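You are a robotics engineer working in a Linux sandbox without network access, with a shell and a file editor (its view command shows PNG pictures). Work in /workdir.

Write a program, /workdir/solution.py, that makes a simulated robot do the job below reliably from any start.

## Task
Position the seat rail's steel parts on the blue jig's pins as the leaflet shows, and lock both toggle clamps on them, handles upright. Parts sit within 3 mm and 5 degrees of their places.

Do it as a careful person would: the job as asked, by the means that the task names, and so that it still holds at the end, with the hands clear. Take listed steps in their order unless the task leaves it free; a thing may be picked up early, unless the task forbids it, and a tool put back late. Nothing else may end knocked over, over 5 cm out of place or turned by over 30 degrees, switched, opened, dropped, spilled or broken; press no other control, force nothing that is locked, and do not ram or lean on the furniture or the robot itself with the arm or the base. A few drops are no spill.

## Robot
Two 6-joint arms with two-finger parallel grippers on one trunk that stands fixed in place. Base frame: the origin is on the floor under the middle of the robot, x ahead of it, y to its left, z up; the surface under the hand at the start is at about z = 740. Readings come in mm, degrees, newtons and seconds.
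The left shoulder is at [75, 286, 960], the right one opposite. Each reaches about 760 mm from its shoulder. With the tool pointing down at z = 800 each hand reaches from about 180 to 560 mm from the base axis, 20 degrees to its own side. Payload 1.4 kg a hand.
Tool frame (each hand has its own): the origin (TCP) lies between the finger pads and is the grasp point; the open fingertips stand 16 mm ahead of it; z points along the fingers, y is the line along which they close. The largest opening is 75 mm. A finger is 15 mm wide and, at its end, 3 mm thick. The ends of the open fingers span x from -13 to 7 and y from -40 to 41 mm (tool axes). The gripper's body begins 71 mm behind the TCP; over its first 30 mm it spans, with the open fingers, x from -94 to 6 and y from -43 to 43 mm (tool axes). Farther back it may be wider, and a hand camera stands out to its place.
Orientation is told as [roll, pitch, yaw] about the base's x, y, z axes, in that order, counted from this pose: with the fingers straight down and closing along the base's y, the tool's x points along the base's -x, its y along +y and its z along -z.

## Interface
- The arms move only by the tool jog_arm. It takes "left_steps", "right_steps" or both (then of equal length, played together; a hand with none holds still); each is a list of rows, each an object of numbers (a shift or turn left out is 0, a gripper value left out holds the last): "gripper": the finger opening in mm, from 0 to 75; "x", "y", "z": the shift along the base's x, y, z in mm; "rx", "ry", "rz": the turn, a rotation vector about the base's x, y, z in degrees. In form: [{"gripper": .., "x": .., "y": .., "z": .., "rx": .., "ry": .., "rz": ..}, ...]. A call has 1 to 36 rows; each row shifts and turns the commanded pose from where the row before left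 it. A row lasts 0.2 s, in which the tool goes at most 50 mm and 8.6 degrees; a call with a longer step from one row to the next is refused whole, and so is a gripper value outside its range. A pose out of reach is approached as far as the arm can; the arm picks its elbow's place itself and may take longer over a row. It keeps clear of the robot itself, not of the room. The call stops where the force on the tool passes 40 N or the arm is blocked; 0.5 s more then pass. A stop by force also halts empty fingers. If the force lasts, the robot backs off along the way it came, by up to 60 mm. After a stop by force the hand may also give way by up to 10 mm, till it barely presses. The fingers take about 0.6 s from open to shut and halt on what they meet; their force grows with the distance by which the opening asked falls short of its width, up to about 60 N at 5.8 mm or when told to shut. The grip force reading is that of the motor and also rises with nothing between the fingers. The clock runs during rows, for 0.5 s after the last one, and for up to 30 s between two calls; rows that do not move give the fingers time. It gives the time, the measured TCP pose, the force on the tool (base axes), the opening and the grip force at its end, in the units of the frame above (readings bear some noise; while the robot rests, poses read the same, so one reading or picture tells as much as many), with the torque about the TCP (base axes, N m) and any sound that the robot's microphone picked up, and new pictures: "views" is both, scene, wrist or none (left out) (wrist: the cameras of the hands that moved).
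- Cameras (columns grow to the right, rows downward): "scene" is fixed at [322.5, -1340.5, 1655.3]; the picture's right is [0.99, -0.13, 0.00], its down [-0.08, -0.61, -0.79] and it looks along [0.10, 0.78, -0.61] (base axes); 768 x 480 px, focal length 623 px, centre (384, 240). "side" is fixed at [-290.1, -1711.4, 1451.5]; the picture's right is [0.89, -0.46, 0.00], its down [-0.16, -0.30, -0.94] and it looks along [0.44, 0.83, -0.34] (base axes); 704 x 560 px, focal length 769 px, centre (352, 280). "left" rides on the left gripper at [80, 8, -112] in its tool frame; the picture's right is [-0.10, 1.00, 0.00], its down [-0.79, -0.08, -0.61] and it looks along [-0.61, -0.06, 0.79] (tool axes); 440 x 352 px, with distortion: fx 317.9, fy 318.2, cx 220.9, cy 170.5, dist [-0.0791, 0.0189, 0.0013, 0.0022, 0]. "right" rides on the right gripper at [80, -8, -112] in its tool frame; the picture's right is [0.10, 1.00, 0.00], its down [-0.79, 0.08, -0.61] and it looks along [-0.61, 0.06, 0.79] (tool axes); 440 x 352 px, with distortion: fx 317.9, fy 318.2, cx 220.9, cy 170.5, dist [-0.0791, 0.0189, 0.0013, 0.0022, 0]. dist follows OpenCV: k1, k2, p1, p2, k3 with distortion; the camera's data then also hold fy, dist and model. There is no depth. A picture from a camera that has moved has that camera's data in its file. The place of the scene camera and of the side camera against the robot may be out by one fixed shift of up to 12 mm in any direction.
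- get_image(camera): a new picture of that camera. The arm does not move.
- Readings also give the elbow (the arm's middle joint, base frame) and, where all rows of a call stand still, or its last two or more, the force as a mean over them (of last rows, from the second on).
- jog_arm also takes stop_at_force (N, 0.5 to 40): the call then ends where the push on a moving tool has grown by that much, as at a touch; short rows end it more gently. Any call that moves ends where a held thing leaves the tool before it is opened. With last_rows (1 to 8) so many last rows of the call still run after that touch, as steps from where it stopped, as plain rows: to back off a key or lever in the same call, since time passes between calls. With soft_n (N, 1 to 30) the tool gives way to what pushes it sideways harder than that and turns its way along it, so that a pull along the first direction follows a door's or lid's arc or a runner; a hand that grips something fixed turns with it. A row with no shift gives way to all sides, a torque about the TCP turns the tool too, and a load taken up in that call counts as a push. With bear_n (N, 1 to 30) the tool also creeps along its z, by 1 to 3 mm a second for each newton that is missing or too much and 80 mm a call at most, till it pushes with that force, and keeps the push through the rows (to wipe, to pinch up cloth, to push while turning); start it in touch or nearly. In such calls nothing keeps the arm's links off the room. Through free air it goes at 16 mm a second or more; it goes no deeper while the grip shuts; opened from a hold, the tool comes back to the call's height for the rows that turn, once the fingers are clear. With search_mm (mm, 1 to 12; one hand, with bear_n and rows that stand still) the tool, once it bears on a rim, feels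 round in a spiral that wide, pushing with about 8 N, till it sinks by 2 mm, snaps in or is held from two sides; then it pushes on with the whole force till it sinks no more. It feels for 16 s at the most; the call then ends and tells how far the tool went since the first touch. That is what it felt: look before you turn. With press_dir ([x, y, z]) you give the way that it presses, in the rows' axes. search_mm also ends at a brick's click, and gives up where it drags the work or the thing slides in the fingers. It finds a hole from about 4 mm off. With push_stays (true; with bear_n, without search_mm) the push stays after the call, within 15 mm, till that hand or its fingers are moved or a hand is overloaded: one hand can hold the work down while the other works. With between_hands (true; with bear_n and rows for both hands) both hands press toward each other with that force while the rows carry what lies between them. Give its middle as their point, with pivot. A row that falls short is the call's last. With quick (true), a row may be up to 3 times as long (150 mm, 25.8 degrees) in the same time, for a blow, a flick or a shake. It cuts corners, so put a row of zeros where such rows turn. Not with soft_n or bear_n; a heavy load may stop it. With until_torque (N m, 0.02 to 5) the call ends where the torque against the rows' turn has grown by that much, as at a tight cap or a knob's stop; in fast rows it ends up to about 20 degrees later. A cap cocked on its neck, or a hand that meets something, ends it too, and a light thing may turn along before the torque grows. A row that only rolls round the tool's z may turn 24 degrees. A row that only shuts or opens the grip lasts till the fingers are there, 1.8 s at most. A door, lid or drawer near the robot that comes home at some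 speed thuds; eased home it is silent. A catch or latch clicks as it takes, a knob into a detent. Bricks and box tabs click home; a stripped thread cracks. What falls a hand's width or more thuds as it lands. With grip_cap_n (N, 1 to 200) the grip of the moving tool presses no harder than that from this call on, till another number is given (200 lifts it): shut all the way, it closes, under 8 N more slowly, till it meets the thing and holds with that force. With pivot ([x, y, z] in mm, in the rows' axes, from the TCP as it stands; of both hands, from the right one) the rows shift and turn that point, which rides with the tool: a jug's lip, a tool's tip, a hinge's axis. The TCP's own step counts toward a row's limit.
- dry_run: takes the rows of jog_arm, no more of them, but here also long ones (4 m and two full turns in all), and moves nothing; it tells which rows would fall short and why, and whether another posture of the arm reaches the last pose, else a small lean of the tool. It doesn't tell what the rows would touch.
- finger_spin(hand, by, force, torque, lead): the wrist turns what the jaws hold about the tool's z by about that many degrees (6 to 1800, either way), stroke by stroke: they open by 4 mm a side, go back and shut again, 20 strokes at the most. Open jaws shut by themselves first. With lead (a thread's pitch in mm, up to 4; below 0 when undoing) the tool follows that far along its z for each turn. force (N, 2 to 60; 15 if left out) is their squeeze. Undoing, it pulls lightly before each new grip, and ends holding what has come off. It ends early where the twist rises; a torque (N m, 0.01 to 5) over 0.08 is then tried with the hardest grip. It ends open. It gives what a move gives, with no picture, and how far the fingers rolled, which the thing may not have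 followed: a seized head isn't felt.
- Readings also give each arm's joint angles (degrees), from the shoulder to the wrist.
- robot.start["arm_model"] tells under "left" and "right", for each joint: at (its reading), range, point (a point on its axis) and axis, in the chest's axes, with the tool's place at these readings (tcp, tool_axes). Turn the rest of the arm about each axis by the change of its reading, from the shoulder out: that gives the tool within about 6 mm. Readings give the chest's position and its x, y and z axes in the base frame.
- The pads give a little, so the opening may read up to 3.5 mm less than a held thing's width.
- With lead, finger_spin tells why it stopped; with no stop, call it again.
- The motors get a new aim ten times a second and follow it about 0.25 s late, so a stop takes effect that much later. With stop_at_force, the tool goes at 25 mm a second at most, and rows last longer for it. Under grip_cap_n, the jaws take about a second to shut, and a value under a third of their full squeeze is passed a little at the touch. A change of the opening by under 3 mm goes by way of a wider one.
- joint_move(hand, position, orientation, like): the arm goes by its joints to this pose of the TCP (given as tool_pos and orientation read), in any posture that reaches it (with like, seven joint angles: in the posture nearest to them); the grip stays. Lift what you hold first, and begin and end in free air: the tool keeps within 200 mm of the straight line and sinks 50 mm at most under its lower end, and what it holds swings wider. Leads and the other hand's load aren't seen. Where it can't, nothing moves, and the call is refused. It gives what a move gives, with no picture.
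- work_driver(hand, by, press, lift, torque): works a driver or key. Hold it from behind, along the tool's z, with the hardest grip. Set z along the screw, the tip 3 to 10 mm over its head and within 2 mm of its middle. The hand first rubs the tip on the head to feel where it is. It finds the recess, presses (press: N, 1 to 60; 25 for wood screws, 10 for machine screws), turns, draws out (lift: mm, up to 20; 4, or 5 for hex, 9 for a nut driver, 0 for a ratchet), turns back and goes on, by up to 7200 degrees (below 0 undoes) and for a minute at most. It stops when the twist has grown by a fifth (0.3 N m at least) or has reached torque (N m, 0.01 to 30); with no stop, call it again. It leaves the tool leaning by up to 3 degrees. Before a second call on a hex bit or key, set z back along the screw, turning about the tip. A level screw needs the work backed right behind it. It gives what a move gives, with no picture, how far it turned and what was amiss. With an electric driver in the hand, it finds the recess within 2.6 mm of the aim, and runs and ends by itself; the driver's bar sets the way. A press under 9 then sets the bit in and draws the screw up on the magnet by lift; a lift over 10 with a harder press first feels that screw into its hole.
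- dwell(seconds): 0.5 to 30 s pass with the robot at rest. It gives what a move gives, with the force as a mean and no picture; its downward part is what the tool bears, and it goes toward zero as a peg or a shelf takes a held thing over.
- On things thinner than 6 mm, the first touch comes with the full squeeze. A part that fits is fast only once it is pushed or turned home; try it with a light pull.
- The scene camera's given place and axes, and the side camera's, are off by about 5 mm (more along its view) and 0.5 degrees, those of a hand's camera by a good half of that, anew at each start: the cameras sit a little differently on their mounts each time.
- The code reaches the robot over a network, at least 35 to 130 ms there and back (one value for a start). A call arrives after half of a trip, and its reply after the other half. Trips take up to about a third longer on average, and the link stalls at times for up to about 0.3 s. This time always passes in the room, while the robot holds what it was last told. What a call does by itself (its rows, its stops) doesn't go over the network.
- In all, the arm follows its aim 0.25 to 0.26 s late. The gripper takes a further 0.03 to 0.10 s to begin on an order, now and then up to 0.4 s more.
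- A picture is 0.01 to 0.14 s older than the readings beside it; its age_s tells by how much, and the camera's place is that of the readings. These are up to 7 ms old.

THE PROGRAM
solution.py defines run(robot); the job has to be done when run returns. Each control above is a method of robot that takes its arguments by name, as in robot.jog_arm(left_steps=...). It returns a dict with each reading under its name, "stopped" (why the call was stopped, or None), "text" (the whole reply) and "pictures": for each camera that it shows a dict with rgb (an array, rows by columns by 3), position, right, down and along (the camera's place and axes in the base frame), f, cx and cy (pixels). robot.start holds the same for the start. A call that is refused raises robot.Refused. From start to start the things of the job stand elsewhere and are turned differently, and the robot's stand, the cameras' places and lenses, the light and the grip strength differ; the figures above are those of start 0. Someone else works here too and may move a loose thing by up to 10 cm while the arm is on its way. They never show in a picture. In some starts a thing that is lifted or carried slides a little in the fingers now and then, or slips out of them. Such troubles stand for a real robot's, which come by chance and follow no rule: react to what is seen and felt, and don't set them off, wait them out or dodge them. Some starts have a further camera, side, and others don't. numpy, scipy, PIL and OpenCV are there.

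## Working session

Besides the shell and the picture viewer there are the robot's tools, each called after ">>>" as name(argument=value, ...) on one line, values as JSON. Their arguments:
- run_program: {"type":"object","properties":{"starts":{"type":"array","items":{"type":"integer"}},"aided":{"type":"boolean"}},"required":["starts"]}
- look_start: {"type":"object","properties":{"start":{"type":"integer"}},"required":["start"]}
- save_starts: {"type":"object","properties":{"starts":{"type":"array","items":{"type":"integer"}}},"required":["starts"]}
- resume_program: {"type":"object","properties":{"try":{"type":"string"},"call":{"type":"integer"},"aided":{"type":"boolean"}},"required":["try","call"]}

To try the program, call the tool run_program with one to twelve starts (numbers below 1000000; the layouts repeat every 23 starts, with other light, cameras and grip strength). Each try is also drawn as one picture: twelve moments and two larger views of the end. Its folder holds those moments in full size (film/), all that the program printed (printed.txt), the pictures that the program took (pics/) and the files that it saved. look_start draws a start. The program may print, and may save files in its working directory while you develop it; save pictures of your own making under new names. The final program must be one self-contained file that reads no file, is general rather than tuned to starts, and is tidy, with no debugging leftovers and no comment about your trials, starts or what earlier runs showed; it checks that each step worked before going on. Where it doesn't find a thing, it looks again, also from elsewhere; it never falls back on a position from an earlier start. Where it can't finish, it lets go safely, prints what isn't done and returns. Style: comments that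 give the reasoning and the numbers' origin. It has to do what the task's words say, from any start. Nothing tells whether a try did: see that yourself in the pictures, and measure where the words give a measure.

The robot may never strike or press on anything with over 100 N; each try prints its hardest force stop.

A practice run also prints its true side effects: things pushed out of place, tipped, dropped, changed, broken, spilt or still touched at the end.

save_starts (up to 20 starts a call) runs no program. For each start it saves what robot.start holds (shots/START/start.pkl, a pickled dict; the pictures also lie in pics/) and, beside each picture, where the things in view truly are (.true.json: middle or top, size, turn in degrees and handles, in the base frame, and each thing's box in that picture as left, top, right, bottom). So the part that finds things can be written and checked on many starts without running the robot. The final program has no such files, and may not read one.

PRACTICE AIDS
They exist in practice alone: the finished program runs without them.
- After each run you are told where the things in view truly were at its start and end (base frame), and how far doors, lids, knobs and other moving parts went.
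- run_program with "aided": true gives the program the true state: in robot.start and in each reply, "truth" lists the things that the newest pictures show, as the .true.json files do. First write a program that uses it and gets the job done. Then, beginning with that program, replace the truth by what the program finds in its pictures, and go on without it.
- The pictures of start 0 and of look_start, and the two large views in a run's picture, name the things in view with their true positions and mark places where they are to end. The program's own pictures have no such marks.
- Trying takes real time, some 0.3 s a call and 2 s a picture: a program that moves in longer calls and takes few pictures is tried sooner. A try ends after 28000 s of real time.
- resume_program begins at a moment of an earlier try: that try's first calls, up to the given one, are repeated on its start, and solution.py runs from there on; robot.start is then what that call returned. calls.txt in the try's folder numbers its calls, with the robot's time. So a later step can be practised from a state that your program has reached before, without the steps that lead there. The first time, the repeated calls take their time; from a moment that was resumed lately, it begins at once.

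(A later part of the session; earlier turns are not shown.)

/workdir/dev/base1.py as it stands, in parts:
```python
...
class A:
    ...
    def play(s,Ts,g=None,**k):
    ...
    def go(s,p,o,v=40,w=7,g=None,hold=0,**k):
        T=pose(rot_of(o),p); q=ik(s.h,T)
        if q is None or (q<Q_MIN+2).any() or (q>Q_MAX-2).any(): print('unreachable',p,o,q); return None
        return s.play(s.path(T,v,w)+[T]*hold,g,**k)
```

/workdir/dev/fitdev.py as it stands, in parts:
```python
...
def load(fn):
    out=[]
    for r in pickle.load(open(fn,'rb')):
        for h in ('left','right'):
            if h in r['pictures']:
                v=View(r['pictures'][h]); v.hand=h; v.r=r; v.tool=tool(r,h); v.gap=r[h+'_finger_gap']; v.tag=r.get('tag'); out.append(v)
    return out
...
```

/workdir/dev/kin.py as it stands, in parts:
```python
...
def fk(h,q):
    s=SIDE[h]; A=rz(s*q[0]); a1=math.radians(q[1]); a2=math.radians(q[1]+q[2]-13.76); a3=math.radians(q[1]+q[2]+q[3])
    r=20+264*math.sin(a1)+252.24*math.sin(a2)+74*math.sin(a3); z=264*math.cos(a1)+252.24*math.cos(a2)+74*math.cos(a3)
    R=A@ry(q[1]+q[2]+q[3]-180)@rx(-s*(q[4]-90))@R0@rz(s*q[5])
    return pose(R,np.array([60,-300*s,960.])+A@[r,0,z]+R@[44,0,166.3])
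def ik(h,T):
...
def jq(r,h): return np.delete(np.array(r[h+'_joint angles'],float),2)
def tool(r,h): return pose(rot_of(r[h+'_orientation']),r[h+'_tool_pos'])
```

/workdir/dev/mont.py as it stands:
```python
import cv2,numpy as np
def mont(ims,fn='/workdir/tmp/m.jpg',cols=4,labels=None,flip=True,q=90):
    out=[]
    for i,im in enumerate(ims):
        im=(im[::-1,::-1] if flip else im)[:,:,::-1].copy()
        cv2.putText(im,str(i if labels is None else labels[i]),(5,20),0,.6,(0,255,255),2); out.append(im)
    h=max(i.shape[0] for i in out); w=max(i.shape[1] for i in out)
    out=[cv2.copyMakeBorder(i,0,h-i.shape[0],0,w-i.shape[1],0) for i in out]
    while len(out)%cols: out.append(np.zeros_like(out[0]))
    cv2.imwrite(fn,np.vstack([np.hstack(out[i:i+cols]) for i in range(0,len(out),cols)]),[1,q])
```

View /workdir/tmp/m.jpg

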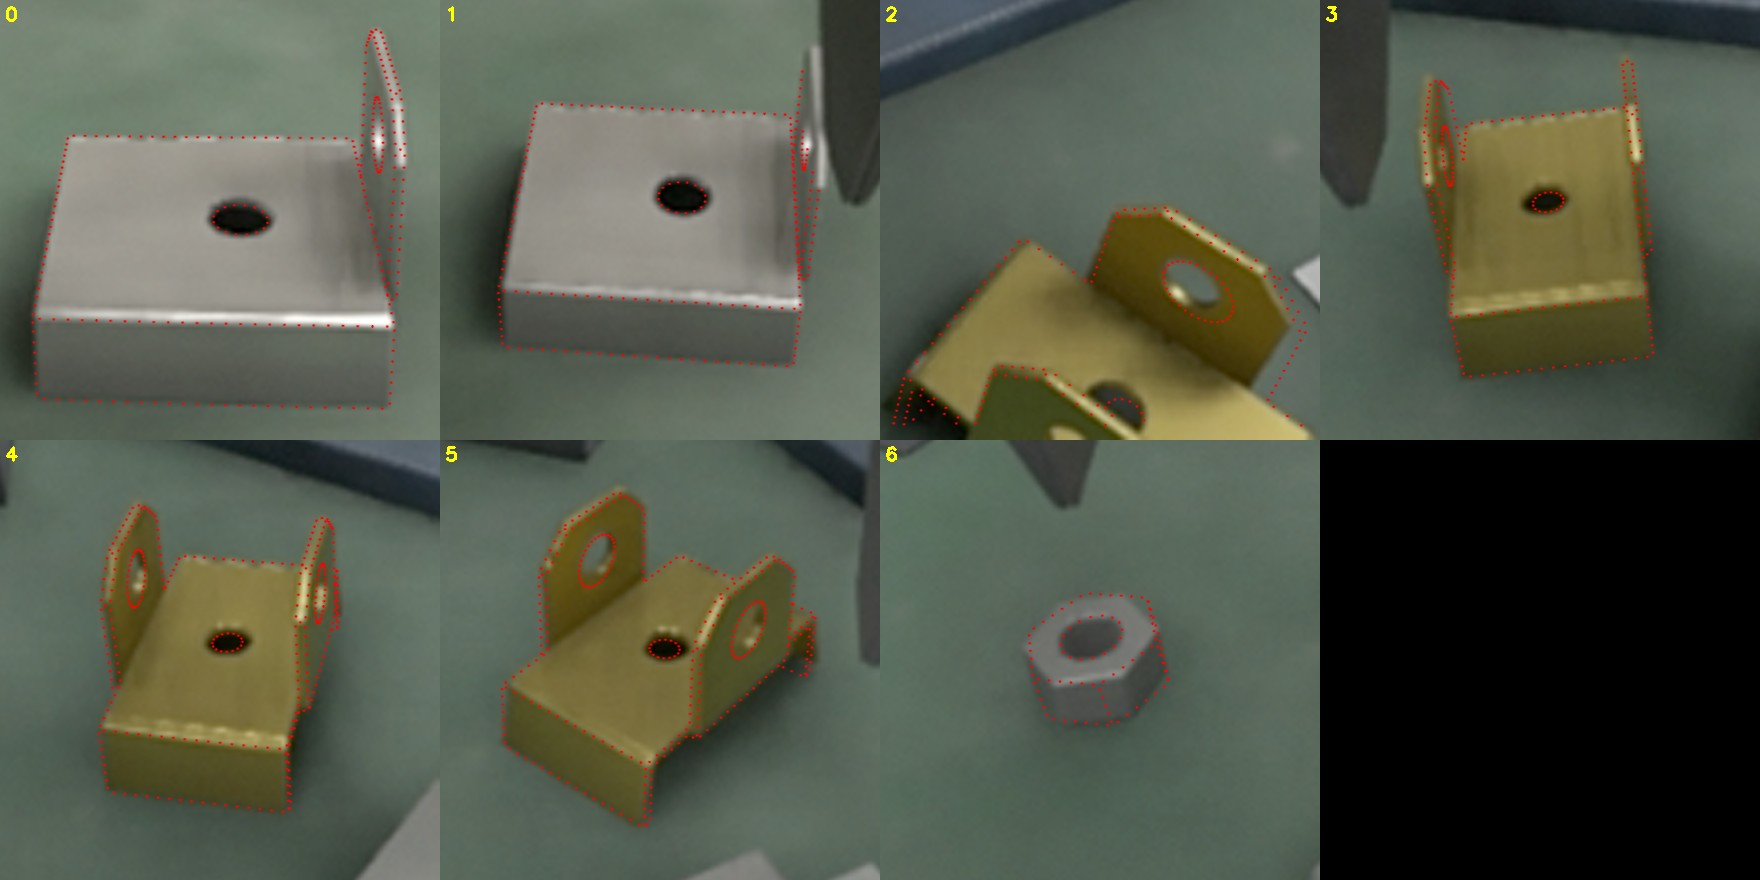

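```bash
cd /workdir && cat > tmp/a.py <<'E'
exec(open('/workdir/dev/fitdev.py').read()); exec(open('/workdir/dev/models.py').read())
v5=load('runs/005_start3/log.pkl'); v7=load('runs/007_start3/log.pkl')
print(len(v5),len(v7))
mont([v.rgb for v in v7[12:36]],cols=6,q=85,labels=list(range(12,36)))
im=cv2.imread('tmp/m.jpg'); cv2.imwrite('tmp/m.jpg',cv2.resize(im,None,fx=.75,fy=.75,interpolation=cv2.INTER_AREA))
E
python3 tmp/a.py; cat shots/3/*.true.json | head -c 2500; ls shots/3 shots/3/* | head -30
```

```text
46 58
shots/3/start.pkl

shots/3:
pics
start.pkl

shots/3/pics:
000_left.json
000_left.png
000_left.true.json
000_right.json
000_right.png
000_right.true.json
000_scene.json
000_scene.png
000_scene.true.json
000_side.json
000_side.png
000_side.true.jsoncat: 'shots/3/*.true.json': No such file or directory
```

View /workdir/tmp/m.jpg

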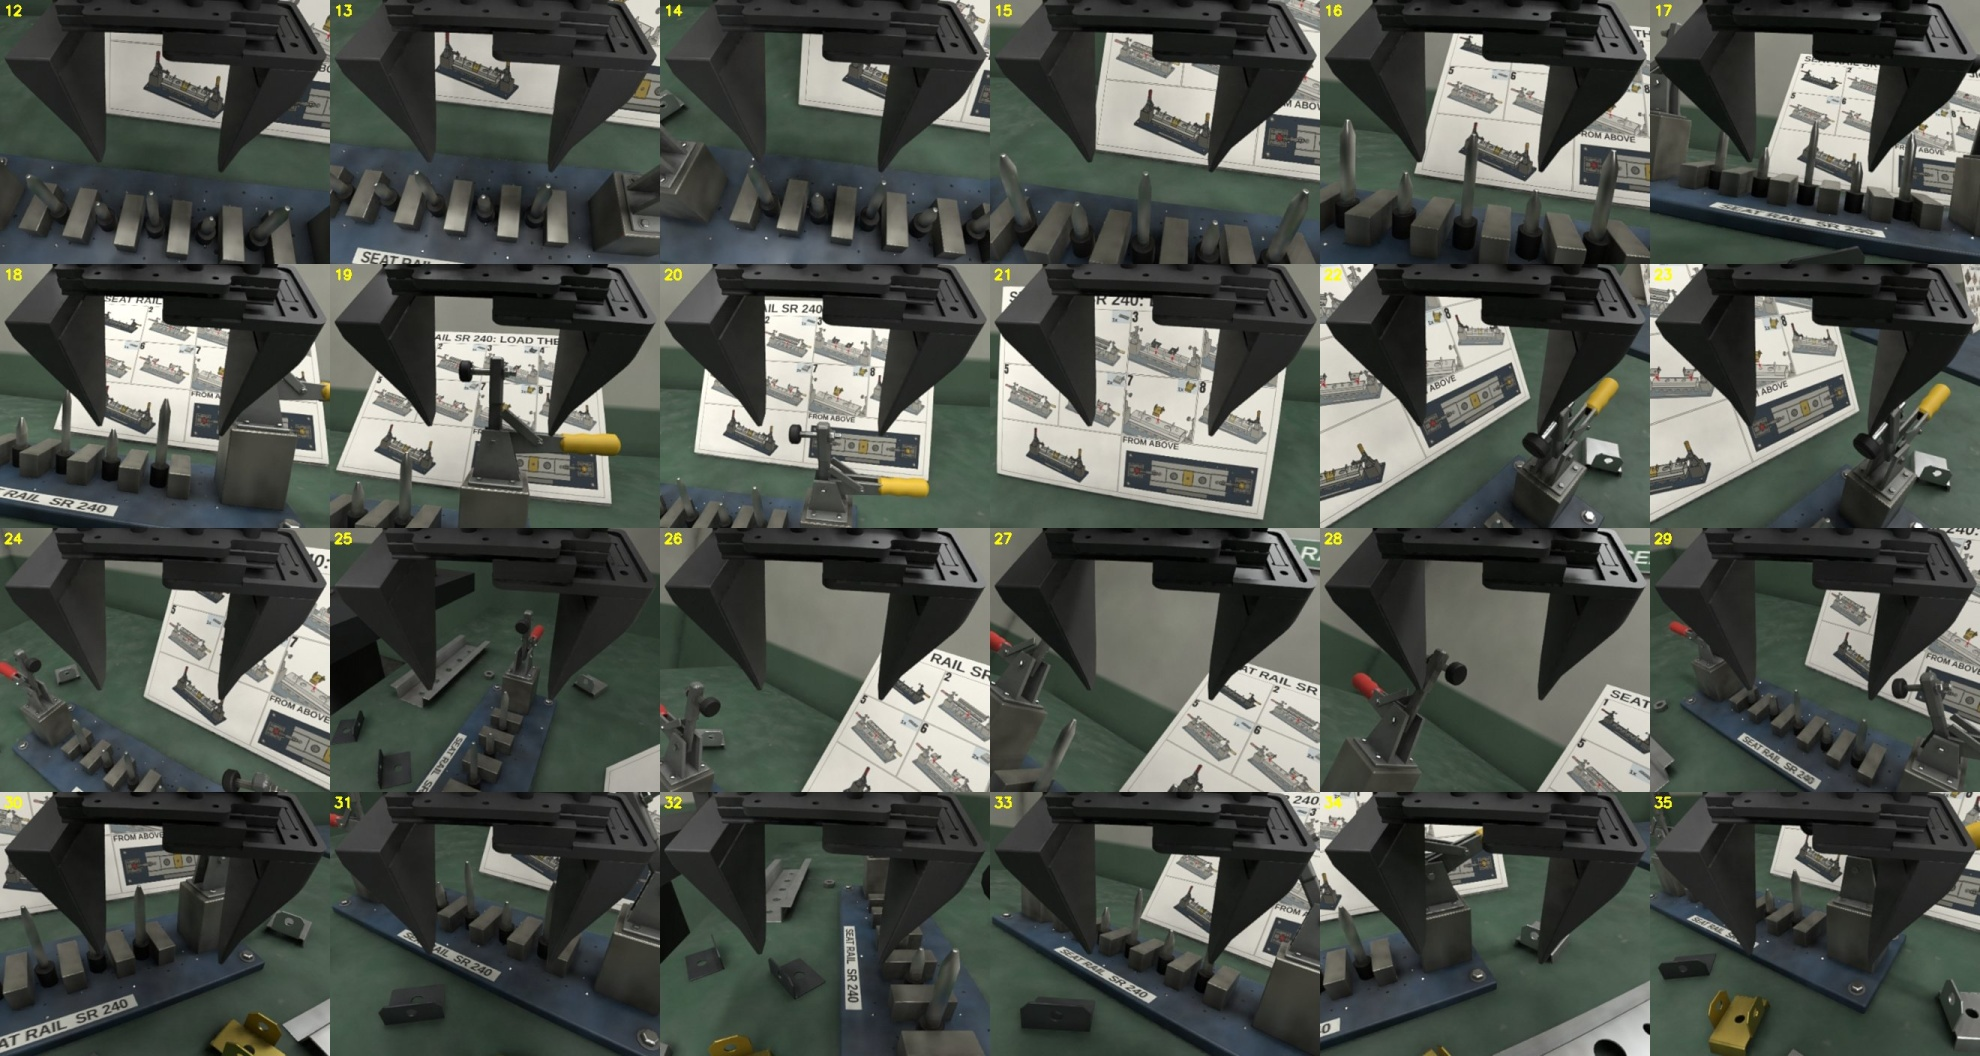

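View /workdir/tmp/sc0.jpg

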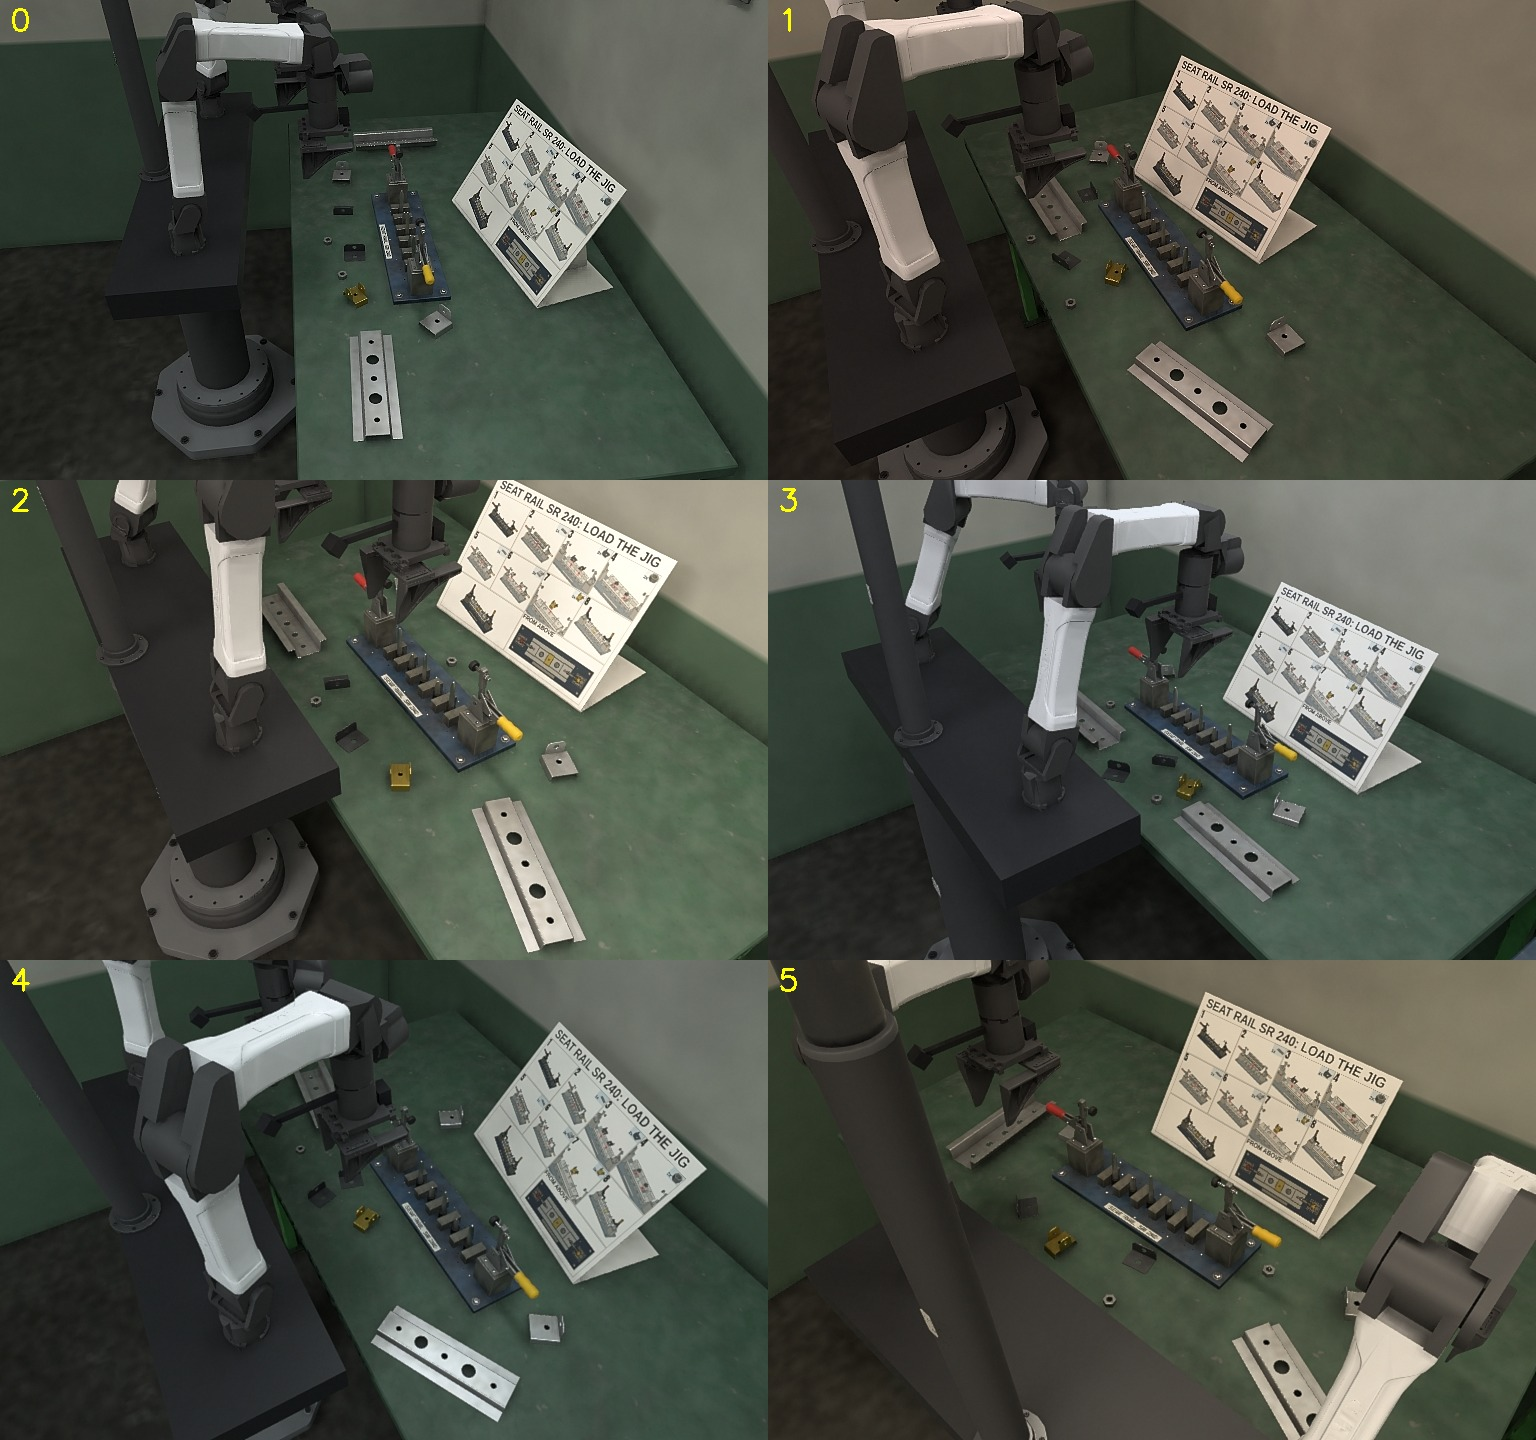

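```bash
cd /workdir && python3 - <<'E'
import json,glob,pickle
d=json.load(open('shots/3/pics/000_scene.true.json'))
print(json.dumps(d)[:1800])
L={}
for s in range(40):
    for f in glob.glob(f'shots/{s}/pics/*.true.json'):
        d=json.load(open(f)); th=d['things'] if isinstance(d,dict) else d
        for t in th:
            L.setdefault(s%23,{}).setdefault(t['name'],t)
print(list(L[3]))
pickle.dump(L,open('tmp/layouts.pkl','wb'))
E
```

```text
{"time_s": 0.0, "things": [{"name": "deep rail channel", "centre": [313.0, 16.0, 753.0], "size": [240.0, 84.0, 26.0], "yaw": -91.0, "tilt": 0, "foot_top_z": [740.0, 766.0], "box": [308, 210, 358, 270]}, {"name": "shallow closing panel", "centre": [319.0, -491.0, 748.0], "size": [240.0, 84.0, 16.0], "yaw": -91.0, "tilt": 0, "foot_top_z": [740.0, 756.0], "box": [405, 321, 532, 423]}, {"name": "dark bulkhead", "centre": [376.0, -215.0, 751.0], "size": [37.0, 49.0, 23.0], "yaw": -139.0, "tilt": 0, "foot_top_z": [740.0, 763.0], "box": [384, 274, 410, 288]}, {"name": "weld nut", "centre": [285.0, -310.0, 745.0], "size": [19.0, 22.0, 10.0], "yaw": -166.0, "tilt": 0, "foot_top_z": [740.0, 750.0], "box": [383, 314, 394, 325]}, {"name": "seat bracket", "centre": [596.0, 82.0, 759.0], "size": [51.0, 52.0, 39.0], "yaw": 61.0, "tilt": 0, "foot_top_z": [740.0, 779.0], "box": [394, 185, 408, 198]}, {"name": "dark bulkhead", "centre": [266.0, -196.0, 751.0], "size": [37.0, 49.0, 23.0], "yaw": 35.0, "tilt": 0, "foot_top_z": [740.0, 763.0], "box": [334, 279, 362, 303]}, {"name": "weld nut", "centre": [400.0, 31.0, 745.0], "size": [19.0, 22.0, 10.0], "yaw": -17.0, "tilt": 0, "foot_top_z": [740.0, 750.0], "box": [338, 221, 347, 229]}, {"name": "seat bracket", "centre": [460.0, -486.0, 759.0], "size": [51.0, 52.0, 39.0], "yaw": -63.0, "tilt": 0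, "foot_top_z": [740.0, 779.0], "box": [504, 312, 538, 348]}, {"name": "belt bracket", "centre": [355.0, -324.0, 757.0], "size": [33.0, 52.0, 35.0], "yaw": -69.0, "tilt": 0, "foot_top_z": [740.0, 775.0], "box": [408, 293, 435, 322]}, {"name": "yellow toggle clamp arm", "centre": [482.0, -359.0, 891.0], "moves": "turns", "axis": [1.0, 0.0, 0.0], "pivot": [482.0, -365.0, 848.0], "now": 88.0, "shut_open": [-3.0, 91.0], "box": [477, 219, 497, 252]}, {"nam
['deep rail channel', 'shallow closing panel', 'dark bulkhead', 'weld nut', 'seat bracket', 'belt bracket', 'yellow toggle clamp arm', 'red toggle clamp arm', 'red toggle clamp', 'yellow toggle clamp', 'leaflet']
```

```bash
cd /workdir && python3 - <<'E'
import json,glob,pickle,numpy as np
L={}
for s in range(40):
    for f in glob.glob(f'shots/{s}/pics/*.true.json'):
        for t in json.load(open(f))['things']:
            key=(t['name'],tuple(t['centre'][:2]))
            L.setdefault(s,{}).setdefault(key,t)
for k,t in L[3].items():
    if 'clamp' in k[0] or 'leaf' in k[0]: print({a:b for a,b in t.items() if a!='box'})
out={}
for s in range(40):
    T=list(L[s].values())
    piv={t['name'][0]:np.array(t['pivot']) for t in T if 'pivot' in t and 'arm' not in t['name']}
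    ax=[t['axis'] for t in T if t['name']=='yellow toggle clamp']
    if len(piv)==2: c=(piv['r']+piv['y'])/2; d=piv['r']-piv['y']; yaw=np.degrees(np.arctan2(d[1],d[0]))-90
    elif 'y' in piv: c=piv['y']+[0,165,0]; yaw=0
    else: c=piv['r']-[0,165,0]; yaw=0
    parts=[(t['name'].split()[-1] if 'bracket' not in t['name'] else t['name'].split()[0],t['centre'][0],t['centre'][1],t['yaw']) for t in T if 'yaw' in t and 'clamp' not in t['name']]
    out[s]=dict(jig=(c[0],c[1],yaw),parts=parts)
    if s<23:print(s,'jig %d %d %d'%(c[0],c[1],yaw),' '.join('%s(%d,%d,%d)'%(p[0][:4],*p[1:]) for p in sorted(parts)))
pickle.dump(out,open('tmp/layouts.pkl','wb'))
print(out[26])
E
```

```text
{'name': 'yellow toggle clamp arm', 'centre': [482.0, -359.0, 891.0], 'moves': 'turns', 'axis': [1.0, 0.0, 0.0], 'pivot': [482.0, -365.0, 848.0], 'now': 88.0, 'shut_open': [-3.0, 91.0]}
{'name': 'red toggle clamp arm', 'centre': [482.0, -41.0, 891.0], 'moves': 'turns', 'axis': [-1.0, 0.0, 0.0], 'pivot': [482.0, -35.0, 848.0], 'now': 88.0, 'shut_open': [-3.0, 91.0]}
{'name': 'red toggle clamp', 'centre': [482.0, 23.0, 851.0], 'handles': [[482.0, 43.0, 850.0]], 'moves': 'turns', 'axis': [-1.0, 0.0, 0.0], 'pivot': [482.0, -35.0, 848.0], 'now': 88.0, 'shut_open': [0.0, 88.0]}
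{'name': 'yellow toggle clamp', 'centre': [482.0, -423.0, 851.0], 'handles': [[482.0, -443.0, 850.0]], 'moves': 'turns', 'axis': [1.0, 0.0, 0.0], 'pivot': [482.0, -365.0, 848.0], 'now': 88.0, 'shut_open': [0.0, 88.0]}
{'name': 'leaflet', 'centre': [717.0, -317.0, 873.0], 'size': [420.0, 193.0, 265.0], 'yaw': -93.0, 'tilt': 0, 'foot_top_z': [740.0, 1005.0]}
0 jig 532 -200 0 belt(393,-375,-152) bulk(394,-47,-98) bulk(405,-232,85) chan(574,275,-179) nut(347,-174,47) nut(371,-301,10) pane(405,-606,-94) seat(403,106,-98) seat(546,-476,-147)
1 jig 532 -200 0 belt(417,-219,-48) bulk(343,-129,-156) bulk(466,59,-3) chan(372,55,-88) nut(296,-38,-124) nut(307,-249,-14) pane(421,-528,110) seat(553,186,-123) seat(617,-505,-88)
2 jig 432 -250 0 belt(280,-416,150) bulk(251,-299,103) bulk(297,-145,-110) chan(291,80,88) leaf(724,-230,-84) nut(237,-179,101) nut(525,-211,-125) pane(349,-655,72) seat(525,-531,-110) seat(590,73,156)
3 jig 482 -200 0 belt(355,-324,-69) bulk(266,-196,35) bulk(376,-215,-139) chan(313,16,-91) leaf(717,-317,-93) nut(285,-310,-166) nut(400,31,-17) pane(319,-491,-91) seat(460,-486,-63) seat(596,82,61)
4 jig 482 -200 0 belt(345,-133,114) bulk(291,-31,108) bulk(364,-19,75) chan(414,259,82) nut(302,117,140) nut(573,-258,71) pane(329,-451,119) seat(511,-487,146) seat(655,41,155)
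5 jig 432 200 0 belt(262,262,-95) bulk(286,380,143) bulk(328,136,10) chan(398,582,6) nut(233,115,160) nut(455,-46,-130) pane(291,-204,-116) seat(490,-194,-56) seat(490,464,99)
6 jig 532 -150 0 belt(561,-461,99) bulk(316,-220,69) bulk(362,-112,-170) chan(399,86,-91) nut(279,-76,-121) nut(306,43,-162) pane(347,-444,-89) seat(470,-423,-105) seat(508,185,102)
7 jig 532 -200 0 belt(390,-214,-153) bulk(399,-106,-39) bulk(472,148,-52) chan(338,121,91) nut(441,-348,-113) nut(677,-421,-1) pane(354,-471,-96) seat(457,56,4) seat(639,-483,82)
8 jig 482 50 0 belt(566,-218,-159) bulk(320,155,-176) bulk(604,-94,-98) chan(404,454,-137) nut(328,84,109) nut(378,202,-57) pane(318,-213,-66) seat(547,294,-83) seat(556,-380,-53)
9 jig 482 -200 0 belt(414,-463,-152) bulk(357,-163,-155) bulk(391,53,84) chan(293,68,-88) nut(398,-264,-62) nut(546,53,45) pane(296,-435,-92) seat(545,-533,106) seat(615,235,-75)
10 jig 432 -250 0 belt(268,-165,-166) bulk(274,-382,-86) bulk(284,-241,48) chan(358,92,75) nut(201,-197,-141) nut(203,-7,-28) pane(286,-630,85) seat(392,-548,116) seat(617,-13,42)
11 jig 532 -200 0 belt(413,-251,41) bulk(336,-165,26) bulk(496,72,-108) chan(380,66,95) nut(417,-177,81) nut(570,47,77) pane(425,-539,99) seat(541,162,-140) seat(545,-551,-57)
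12 jig 532 -100 0 belt(640,-368,-2) bulk(493,156,123) bulk(614,175,31) chan(382,136,-88) nut(283,125,-115) nut(299,1,116) pane(334,-278,-91) seat(491,-346,-179) seat(517,229,1)
13 jig 482 -150 0 belt(259,-145,53) bulk(342,-183,-26) bulk(359,-101,-114) chan(347,99,81) nut(239,-359,-167) nut(525,-384,-72) pane(328,-380,-95) seat(516,216,145) seat(589,-479,15)
14 jig 482 -250 0 belt(346,-292,-121) bulk(297,-158,96) bulk(364,-152,6) chan(312,46,98) nut(331,-227,-83) nut(490,10,124) pane(334,-542,78) seat(519,-636,-93) seat(576,29,-39)
15 jig 482 -200 0 belt(343,-300,74) bulk(340,-134,-58) bulk(417,116,-124) chan(316,59,-92) nut(233,25,-144) nut(438,41,97) pane(324,-494,-82) seat(452,-535,-77) seat(501,199,133)
16 jig 532 -100 0 belt(360,-140,-180) bulk(296,15,-75) bulk(411,-45,178) chan(375,223,109) nut(312,-76,-110) nut(429,42,-172) pane(379,-346,108) seat(538,-398,-31) seat(731,113,-113)
17 jig 482 -150 0 belt(370,-87,-96) bulk(249,-198,-19) bulk(362,-7,18) chan(350,172,-79) nut(254,-275,107) nut(354,-163,125) pane(282,-442,-103) seat(401,-438,2) seat(541,155,-105)
18 jig 532 -100 0 belt(328,-144,90) bulk(416,-215,11) bulk(605,186,20) chan(363,51,-89) nut(339,213,-29) nut(438,27,-23) pane(437,-519,178) seat(494,163,-114) seat(582,-399,80)
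19 jig 482 -150 0 belt(315,-345,157) bulk(279,-179,112) bulk(602,111,71) chan(351,122,-3) nut(268,-3,-24) nut(376,-71,105) pane(395,-522,68) seat(464,240,-133) seat(572,-515,161)
20 jig 472 -26 0 belt(475,-53,42) bulk(392,-89,-21) bulk(423,19,100) chan(264,256,27) leaf(705,293,-40) nut(347,51,-23) nut(607,-242,-110) pane(745,-328,136) seat(437,237,101) seat(789,-201,140)
21 jig 482 -50 0 belt(584,-259,65) bulk(294,-132,-129) bulk(355,-50,174) chan(364,253,-97) nut(395,-184,-115) nut(551,217,-38) pane(324,-370,93) seat(257,174,7) seat(584,-366,89)
22 jig 382 -50 0 belt(258,9,5) bulk(188,-26,-155) bulk(240,-142,132) chan(362,249,6) nut(179,205,-148) nut(423,-317,156) pane(250,-347,119) seat(412,383,-26) seat(462,-405,65)
{'jig': (np.float64(482.0), np.float64(-200.0), np.float64(0.0)), 'parts': [('channel', 313.0, 16.0, -91.0), ('panel', 319.0, -491.0, -91.0), ('bulkhead', 376.0, -215.0, -139.0), ('nut', 285.0, -310.0, -166.0), ('seat', 596.0, 82.0, 61.0), ('bulkhead', 266.0, -196.0, 35.0), ('nut', 400.0, 31.0, -17.0), ('seat', 460.0, -486.0, -63.0), ('belt', 355.0, -324.0, -69.0), ('leaflet', 717.0, -317.0, -93.0)]}
```

```bash
cd /workdir && cat dev/kin.py dev/base1.py > solution.py && cat >> solution.py <<'E'
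import time
def run(robot):
    rng=np.random.default_rng(0); h='right'; a=A(robot,h); log=[]; t0=time.time()
    r=a.go((400,-250,960),(0,-15,0),hold=5); print(r['text'])
    home=ik(h,a.T); c=home.copy()
    def send(cs,tag):
        r=a.play([fk(h,x) for x in cs]); log.append((tag,np.array(cs),jq(r,h),r[h+'_wrist_force'],r[h+'_moment'],r['clock'],tool(r,h))); return jq(r,h)
    q=jq(r,h)
    # creeping steps
    for s in (1,-1):
        for i in range(14):
            c=c+s*0.2; q=send([c,c],'creep')
    # repeated approach from one side
    for s in (1,-1):
      for n in (1,4):
        for i in range(4):
            goal=home+rng.uniform(-.5,.5,6); back=goal-s*3
            cs=[back,back,back]+[back+(goal-back)*(k+1)/n for k in range(n)]+[goal,goal]
            c=goal; q=send(cs,'app%d_%d'%(s,n))
    # pulses
    for amp in (1.0,1.5,2.0):
        for s in (1,1,-1,-1):
            c=q.copy(); q=send([c+s*amp*np.array([.4,1,.8,.8,.8,.8]),c,c],'pulse%.1f'%amp)
    # dither
    for i in range(6):
        goal=home+rng.uniform(-1,1,6)
        q=send([goal+(-1)**k*amp*np.array([.4,1,.8,.8,.8,.8]) for k,amp in enumerate(np.linspace(2.6,.6,12))]+[goal,goal],'dither')
    r=robot.dwell(seconds=5); log.append(('dwell',np.array([goal]),jq(r,h),r[h+'_wrist_force'],r[h+'_moment'],r['clock'],tool(r,h)))
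    print('real',time.time()-t0,'clock',r['clock'])
    pickle.dump(log,open('log.pkl','wb'))
E
```

```text
(no output)
```

>>> run_program(starts=[0,1,2])

```text
start 0: the program crashed; ended at 31 s after 30 calls; force stops 0; side effects: none; picture: runs/008_start0/film.png
truly, at the start (base frame, mm): deep rail channel middle [574.0, 275.0, 753.0], turned -179.0 degrees; shallow closing panel middle [405.0, -606.0, 748.0], turned -94.0 degrees; dark bulkhead middle [405.0, -232.0, 751.0], turned 85.0 degrees; weld nut middle [371.0, -301.0, 745.0], turned 10.0 degrees; seat bracket middle [403.0, 106.0, 759.0], turned -98.0 degrees; dark bulkhead middle [394.0, -47.0, 751.0], turned -98.0 degrees; weld nut middle [347.0, -174.0, 745.0], turned 47.0 degrees; seat bracket middle [546.0, -476.0, 759.0], turned -147.0 degrees; belt bracket middle [393.0, -375.0, 757.0], turned -152.0 degrees; yellow toggle clamp arm middle [532.0, -359.0, 891.0], turned to 88.0 degrees (shut -3.0, open 91.0); red toggle clamp arm middle [532.0, -40.0, 891.0], turned to 88.0 degrees (shut -3.0, open 91.0); red toggle clamp middle [532.0, 24.0, 851.0], turned to 88.0 degrees (shut 0.0, open 88.0); yellow toggle clamp middle [532.0, -423.0, 851.0], turned to 88.0 degrees (shut 0.0, open 88.0)
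truly, at the end (base frame, mm): deep rail channel middle [574.0, 275.0, 753.0], turned -179.0 degrees; shallow closing panel middle [405.0, -606.0, 748.0], turned -94.0 degrees; dark bulkhead middle [405.0, -232.0, 751.0], turned 85.0 degrees; weld nut middle [371.0, -301.0, 745.0], turned 10.0 degrees; seat bracket middle [403.0, 106.0, 759.0], turned -98.0 degrees; dark bulkhead middle [394.0, -47.0, 751.0], turned -98.0 degrees; weld nut middle [347.0, -174.0, 745.0], turned 47.0 degrees; seat bracket middle [546.0, -476.0, 759.0], turned -147.0 degrees; belt bracket middle [393.0, -375.0, 757.0], turned -152.0 degrees; yellow toggle clamp arm middle [532.0, -359.0, 891.0], turned to 88.0 degrees (shut -3.0, open 91.0); yellow toggle clamp middle [532.0, -423.0, 851.0], turned to 88.0 degrees (shut 0.0, open 88.0); red toggle clamp arm middle [532.0, -40.0, 891.0], turned to 88.0 degrees (shut -3.0, open 91.0); red toggle clamp middle [532.0, 24.0, 851.0], turned to 88.0 degrees (shut 0.0, open 88.0); leaflet middle [814.0, -228.0, 873.0], turned -78.0 degrees
truly, parts that move: yellow toggle clamp arm turns from -3 (shut) to 91 (open) degrees: 88 at the start, 88 to 88 on the way, 88 at the end; red toggle clamp arm turns from -3 (shut) to 91 (open) degrees: 88 at the start, 88 to 88 on the way, 88 at the end; red toggle clamp turns from 0 (shut) to 88 (open) degrees: 88 at the start, 88 to 88 on the way, 88 at the end; yellow toggle clamp turns from 0 (shut) to 88 (open) degrees: 88 at the start, 88 to 88 on the way, 88 at the end
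clock: 2.2
left_tool_pos: [264.6, 70.8, 1008.0]
left_orientation: [0.1, -0.6, -0.6]
left_wrist_force: [-1.0, -0.4, -0.3]
left_mean force: [0.31, -0.27, 0.15]
left_moment: [0.03, 0.0, -0.01]
left_finger_gap: 74.8
left_gripper_force: 0.0
left_joint angles: [43.0, 14.7, 0.0, 81.5, 83.5, 90.5, 42.4]
left_elbow: [124.7, 241.6, 1213.8]
right_tool_pos: [399.3, -246.7, 966.9]
right_orientation: [0.8, -15.7, -0.3]
right_wrist_force: [-0.4, 0.4, 1.3]
right_mean force: [0.0, 0.26, 1.15]
right_moment: [0.0, 0.03, -0.02]
right_finger_gap: 75.0
right_gripper_force: 0.1
right_joint angles: [8.6, 10.6, 0.0, 95.3, 58.5, 91.6, 8.6]
right_elbow: [127.6, -290.9, 1220.5]
right joints allow a turn about the tool's z of: [110.0, -130.0]
chest position: [-0.0, -0.1, 959.9]
chest axes: [[1.0, 0.0, 0.0], [0.0, 1.0, 0.0], [0.0, 0.0, 1.0]]
Traceback (most recent call last):
  File "solution.py", line 83, in run
    c=goal; q=send(cs,'app%d_%d'%(s,n))
              ~~~~^^^^^^^^^^^^^^^^^^^^^
  File "solution.py", line 71, in send
    r=a.play([fk(h,x) for x in cs]); log.append((tag,np.array(cs),jq(r,h),r[h+'_wrist_force'],r[h+'_moment'],r['clock'],tool(r,h))); return jq(r,h)
  File "solution.py", line 51, in play
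    r=s.r.jog_arm(**{s.h+'_steps':rows[:36]},**kk); rows=rows[36:]
Refused: row 1 steps farther than a row can; nothing moved

start 1: the program crashed; ended at 30 s after 30 calls; force stops 0; side effects: none; picture: runs/008_start1/film.png
truly, at the start (base frame, mm): deep rail channel middle [372.0, 55.0, 753.0], turned -88.0 degrees; shallow closing panel middle [421.0, -528.0, 748.0], turned 110.0 degrees; dark bulkhead middle [343.0, -129.0, 751.0], turned -156.0 degrees; weld nut middle [307.0, -249.0, 745.0], turned -14.0 degrees; seat bracket middle [553.0, 186.0, 759.0], turned -123.0 degrees; dark bulkhead middle [466.0, 59.0, 751.0], turned -3.0 degrees; weld nut middle [296.0, -38.0, 745.0], turned -124.0 degrees; seat bracket middle [617.0, -505.0, 759.0], turned -88.0 degrees; belt bracket middle [417.0, -219.0, 757.0], turned -48.0 degrees; red toggle clamp arm middle [532.0, -40.0, 891.0], turned to 88.0 degrees (shut -3.0, open 91.0); yellow toggle clamp arm middle [532.0, -359.0, 891.0], turned to 88.0 degrees (shut -3.0, open 91.0); red toggle clamp middle [532.0, 24.0, 851.0], turned to 88.0 degrees (shut 0.0, open 88.0); yellow toggle clamp middle [532.0, -423.0, 851.0], turned to 88.0 degrees (shut 0.0, open 88.0)
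truly, at the end (base frame, mm): deep rail channel middle [372.0, 55.0, 753.0], turned -88.0 degrees; shallow closing panel middle [421.0, -528.0, 748.0], turned 110.0 degrees; dark bulkhead middle [343.0, -129.0, 751.0], turned -156.0 degrees; weld nut middle [307.0, -249.0, 745.0], turned -14.0 degrees; seat bracket middle [553.0, 186.0, 759.0], turned -123.0 degrees; dark bulkhead middle [466.0, 59.0, 751.0], turned -3.0 degrees; weld nut middle [296.0, -38.0, 745.0], turned -124.0 degrees; seat bracket middle [617.0, -505.0, 759.0], turned -88.0 degrees; belt bracket middle [417.0, -219.0, 757.0], turned -48.0 degrees; yellow toggle clamp arm middle [532.0, -359.0, 891.0], turned to 88.0 degrees (shut -3.0, open 91.0); yellow toggle clamp middle [532.0, -423.0, 851.0], turned to 88.0 degrees (shut 0.0, open 88.0); red toggle clamp arm middle [532.0, -40.0, 891.0], turned to 88.0 degrees (shut -3.0, open 91.0); red toggle clamp middle [532.0, 24.0, 851.0], turned to 88.0 degrees (shut 0.0, open 88.0); leaflet middle [739.0, -96.0, 873.0], turned -78.0 degrees
truly, parts that move: red toggle clamp arm turns from -3 (shut) to 91 (open) degrees: 88 at the start, 88 to 88 on the way, 88 at the end; yellow toggle clamp arm turns from -3 (shut) to 91 (open) degrees: 88 at the start, 88 to 88 on the way, 88 at the end; red toggle clamp turns from 0 (shut) to 88 (open) degrees: 88 at the start, 88 to 88 on the way, 88 at the end; yellow toggle clamp turns from 0 (shut) to 88 (open) degrees: 88 at the start, 88 to 88 on the way, 88 at the end
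clock: 2.4
left_tool_pos: [282.3, 433.0, 1003.4]
left_orientation: [0.3, 0.6, 0.7]
left_wrist_force: [0.8, 0.3, -0.1]
left_mean force: [-0.05, -0.02, 0.11]
left_moment: [0.03, 0.02, 0.05]
left_finger_gap: 75.2
left_gripper_force: 0.0
left_joint angles: [-26.3, 6.2, 0.0, 92.9, 81.4, 90.5, -25.6]
left_elbow: [102.8, 324.2, 1223.2]
right_tool_pos: [400.0, -249.2, 964.1]
right_orientation: [0.8, -15.3, -0.6]
right_wrist_force: [0.4, -0.4, 1.2]
right_mean force: [-0.09, 0.19, 0.7]
right_moment: [0.01, 0.06, -0.05]
right_finger_gap: 75.1
right_gripper_force: 0.0
right_joint angles: [8.1, 11.0, 0.0, 95.4, 58.3, 91.5, 8.4]
right_elbow: [130.7, -290.9, 1218.9]
right joints allow a turn about the tool's z of: [110.0, -130.0]
chest position: [0.0, 0.1, 960.0]
chest axes: [[1.0, 0.0, 0.0], [0.0, 1.0, 0.0], [0.0, 0.0, 1.0]]
Traceback (most recent call last):
  File "solution.py", line 83, in run
    c=goal; q=send(cs,'app%d_%d'%(s,n))
              ~~~~^^^^^^^^^^^^^^^^^^^^^
  File "solution.py", line 71, in send
    r=a.play([fk(h,x) for x in cs]); log.append((tag,np.array(cs),jq(r,h),r[h+'_wrist_force'],r[h+'_moment'],r['clock'],tool(r,h))); return jq(r,h)
  File "solution.py", line 51, in play
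    r=s.r.jog_arm(**{s.h+'_steps':rows[:36]},**kk); rows=rows[36:]
Refused: row 1 steps farther than a row can; nothing moved

start 2: the program crashed; ended at 32 s after 30 calls; force stops 0; side effects: none; picture: runs/008_start2/film.png
truly, at the start (base frame, mm): deep rail channel middle [291.0, 80.0, 753.0], turned 88.0 degrees; shallow closing panel middle [349.0, -655.0, 748.0], turned 72.0 degrees; dark bulkhead middle [251.0, -299.0, 751.0], turned 103.0 degrees; weld nut middle [237.0, -179.0, 745.0], turned 101.0 degrees; seat bracket middle [590.0, 73.0, 759.0], turned 156.0 degrees; dark bulkhead middle [297.0, -145.0, 751.0], turned -110.0 degrees; weld nut middle [525.0, -211.0, 745.0], turned -125.0 degrees; seat bracket middle [525.0, -531.0, 759.0], turned -110.0 degrees; belt bracket middle [280.0, -416.0, 757.0], turned 150.0 degrees; yellow toggle clamp arm middle [432.0, -409.0, 891.0], turned to 88.0 degrees (shut -3.0, open 91.0); red toggle clamp arm middle [432.0, -91.0, 891.0], turned to 88.0 degrees (shut -3.0, open 91.0); red toggle clamp middle [432.0, -27.0, 851.0], turned to 88.0 degrees (shut 0.0, open 88.0); yellow toggle clamp middle [432.0, -473.0, 851.0], turned to 88.0 degrees (shut 0.0, open 88.0); leaflet middle [724.0, -230.0, 873.0], turned -84.0 degrees
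truly, at the end (base frame, mm): deep rail channel middle [291.0, 80.0, 753.0], turned 88.0 degrees; shallow closing panel middle [349.0, -655.0, 748.0], turned 72.0 degrees; dark bulkhead middle [251.0, -299.0, 751.0], turned 103.0 degrees; weld nut middle [237.0, -179.0, 745.0], turned 101.0 degrees; seat bracket middle [590.0, 73.0, 759.0], turned 156.0 degrees; dark bulkhead middle [297.0, -145.0, 751.0], turned -110.0 degrees; weld nut middle [525.0, -211.0, 745.0], turned -125.0 degrees; seat bracket middle [525.0, -531.0, 759.0], turned -110.0 degrees; belt bracket middle [280.0, -416.0, 757.0], turned 150.0 degrees; yellow toggle clamp arm middle [432.0, -409.0, 891.0], turned to 88.0 degrees (shut -3.0, open 91.0); red toggle clamp arm middle [432.0, -91.0, 891.0], turned to 88.0 degrees (shut -3.0, open 91.0); red toggle clamp middle [432.0, -27.0, 851.0], turned to 88.0 degrees (shut 0.0, open 88.0); yellow toggle clamp middle [432.0, -473.0, 851.0], turned to 88.0 degrees (shut 0.0, open 88.0); leaflet middle [724.0, -230.0, 873.0], turned -84.0 degrees
truly, parts that move: yellow toggle clamp arm turns from -3 (shut) to 91 (open) degrees: 88 at the start, 88 to 88 on the way, 88 at the end; red toggle clamp arm turns from -3 (shut) to 91 (open) degrees: 88 at the start, 88 to 88 on the way, 88 at the end; red toggle clamp turns from 0 (shut) to 88 (open) degrees: 88 at the start, 88 to 88 on the way, 88 at the end; yellow toggle clamp turns from 0 (shut) to 88 (open) degrees: 88 at the start, 88 to 88 on the way, 88 at the end
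clock: 2.3
left_tool_pos: [270.3, 17.1, 1008.4]
left_orientation: [-0.4, -0.1, -0.8]
left_wrist_force: [-0.4, -0.4, 0.6]
left_mean force: [0.05, 0.21, -0.03]
left_moment: [-0.02, -0.03, 0.0]
left_finger_gap: 75.0
left_gripper_force: 0.1
left_joint angles: [48.1, 25.1, 0.0, 67.2, 87.3, 89.8, 47.2]
left_elbow: [148.8, 201.3, 1198.0]
right_tool_pos: [401.3, -249.4, 967.4]
right_orientation: [0.5, -15.7, 0.3]
right_wrist_force: [0.1, -0.2, 2.5]
right_mean force: [-0.05, -0.13, 0.91]
right_moment: [0.02, 0.02, 0.04]
right_finger_gap: 75.2
right_gripper_force: 0.1
right_joint angles: [8.3, 10.9, 0.0, 94.7, 58.7, 91.6, 7.6]
right_elbow: [128.0, -291.7, 1217.3]
right joints allow a turn about the tool's z of: [110.0, -130.0]
chest position: [-0.0, -0.1, 959.9]
chest axes: [[1.0, 0.0, 0.0], [0.0, 1.0, 0.0], [0.0, 0.0, 1.0]]
Traceback (most recent call last):
  File "solution.py", line 83, in run
    c=goal; q=send(cs,'app%d_%d'%(s,n))
              ~~~~^^^^^^^^^^^^^^^^^^^^^
  File "solution.py", line 71, in send
    r=a.play([fk(h,x) for x in cs]); log.append((tag,np.array(cs),jq(r,h),r[h+'_wrist_force'],r[h+'_moment'],r['clock'],tool(r,h))); return jq(r,h)
  File "solution.py", line 51, in play
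    r=s.r.jog_arm(**{s.h+'_steps':rows[:36]},**kk); rows=rows[36:]
Refused: row 1 steps farther than a row can; nothing moved
```

```bash
cd /workdir && sed -i 's/back=goal-s\*3/back=goal-s*2*np.array([.7,1,.8,.8,.8,.8])/; s/; print(r\[.text.\])//; s/print(.real.,time.time()-t0/print("real",t0%1000,time.time()%1000/' solution.py && python3 - <<'E'
s=open('/workdir/solution.py').read()
s=s.replace("""        r=a.play([fk(h,x) for x in cs]);""","""        p=ik(h,a.T); out=[]
        for x in cs:
            n=int(np.abs(x-p)[1:4].sum()/6.5)+1; out+=[p+(x-p)*(k+1)/n for k in range(n)]; p=x
        r=a.play([fk(h,x) for x in out]);""")
open('/workdir/solution.py','w').write(s)
E
tail -12 solution.py
```

```text
            c=goal; q=send(cs,'app%d_%d'%(s,n))
    # pulses
    for amp in (1.0,1.5,2.0):
        for s in (1,1,-1,-1):
            c=q.copy(); q=send([c+s*amp*np.array([.4,1,.8,.8,.8,.8]),c,c],'pulse%.1f'%amp)
    # dither
    for i in range(6):
        goal=home+rng.uniform(-1,1,6)
        q=send([goal+(-1)**k*amp*np.array([.4,1,.8,.8,.8,.8]) for k,amp in enumerate(np.linspace(2.6,.6,12))]+[goal,goal],'dither')
    r=robot.dwell(seconds=5); log.append(('dwell',np.array([goal]),jq(r,h),r[h+'_wrist_force'],r[h+'_moment'],r['clock'],tool(r,h)))
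    print("real",t0%1000,time.time()%1000,'clock',r['clock'])
    pickle.dump(log,open('log.pkl','wb'))
```

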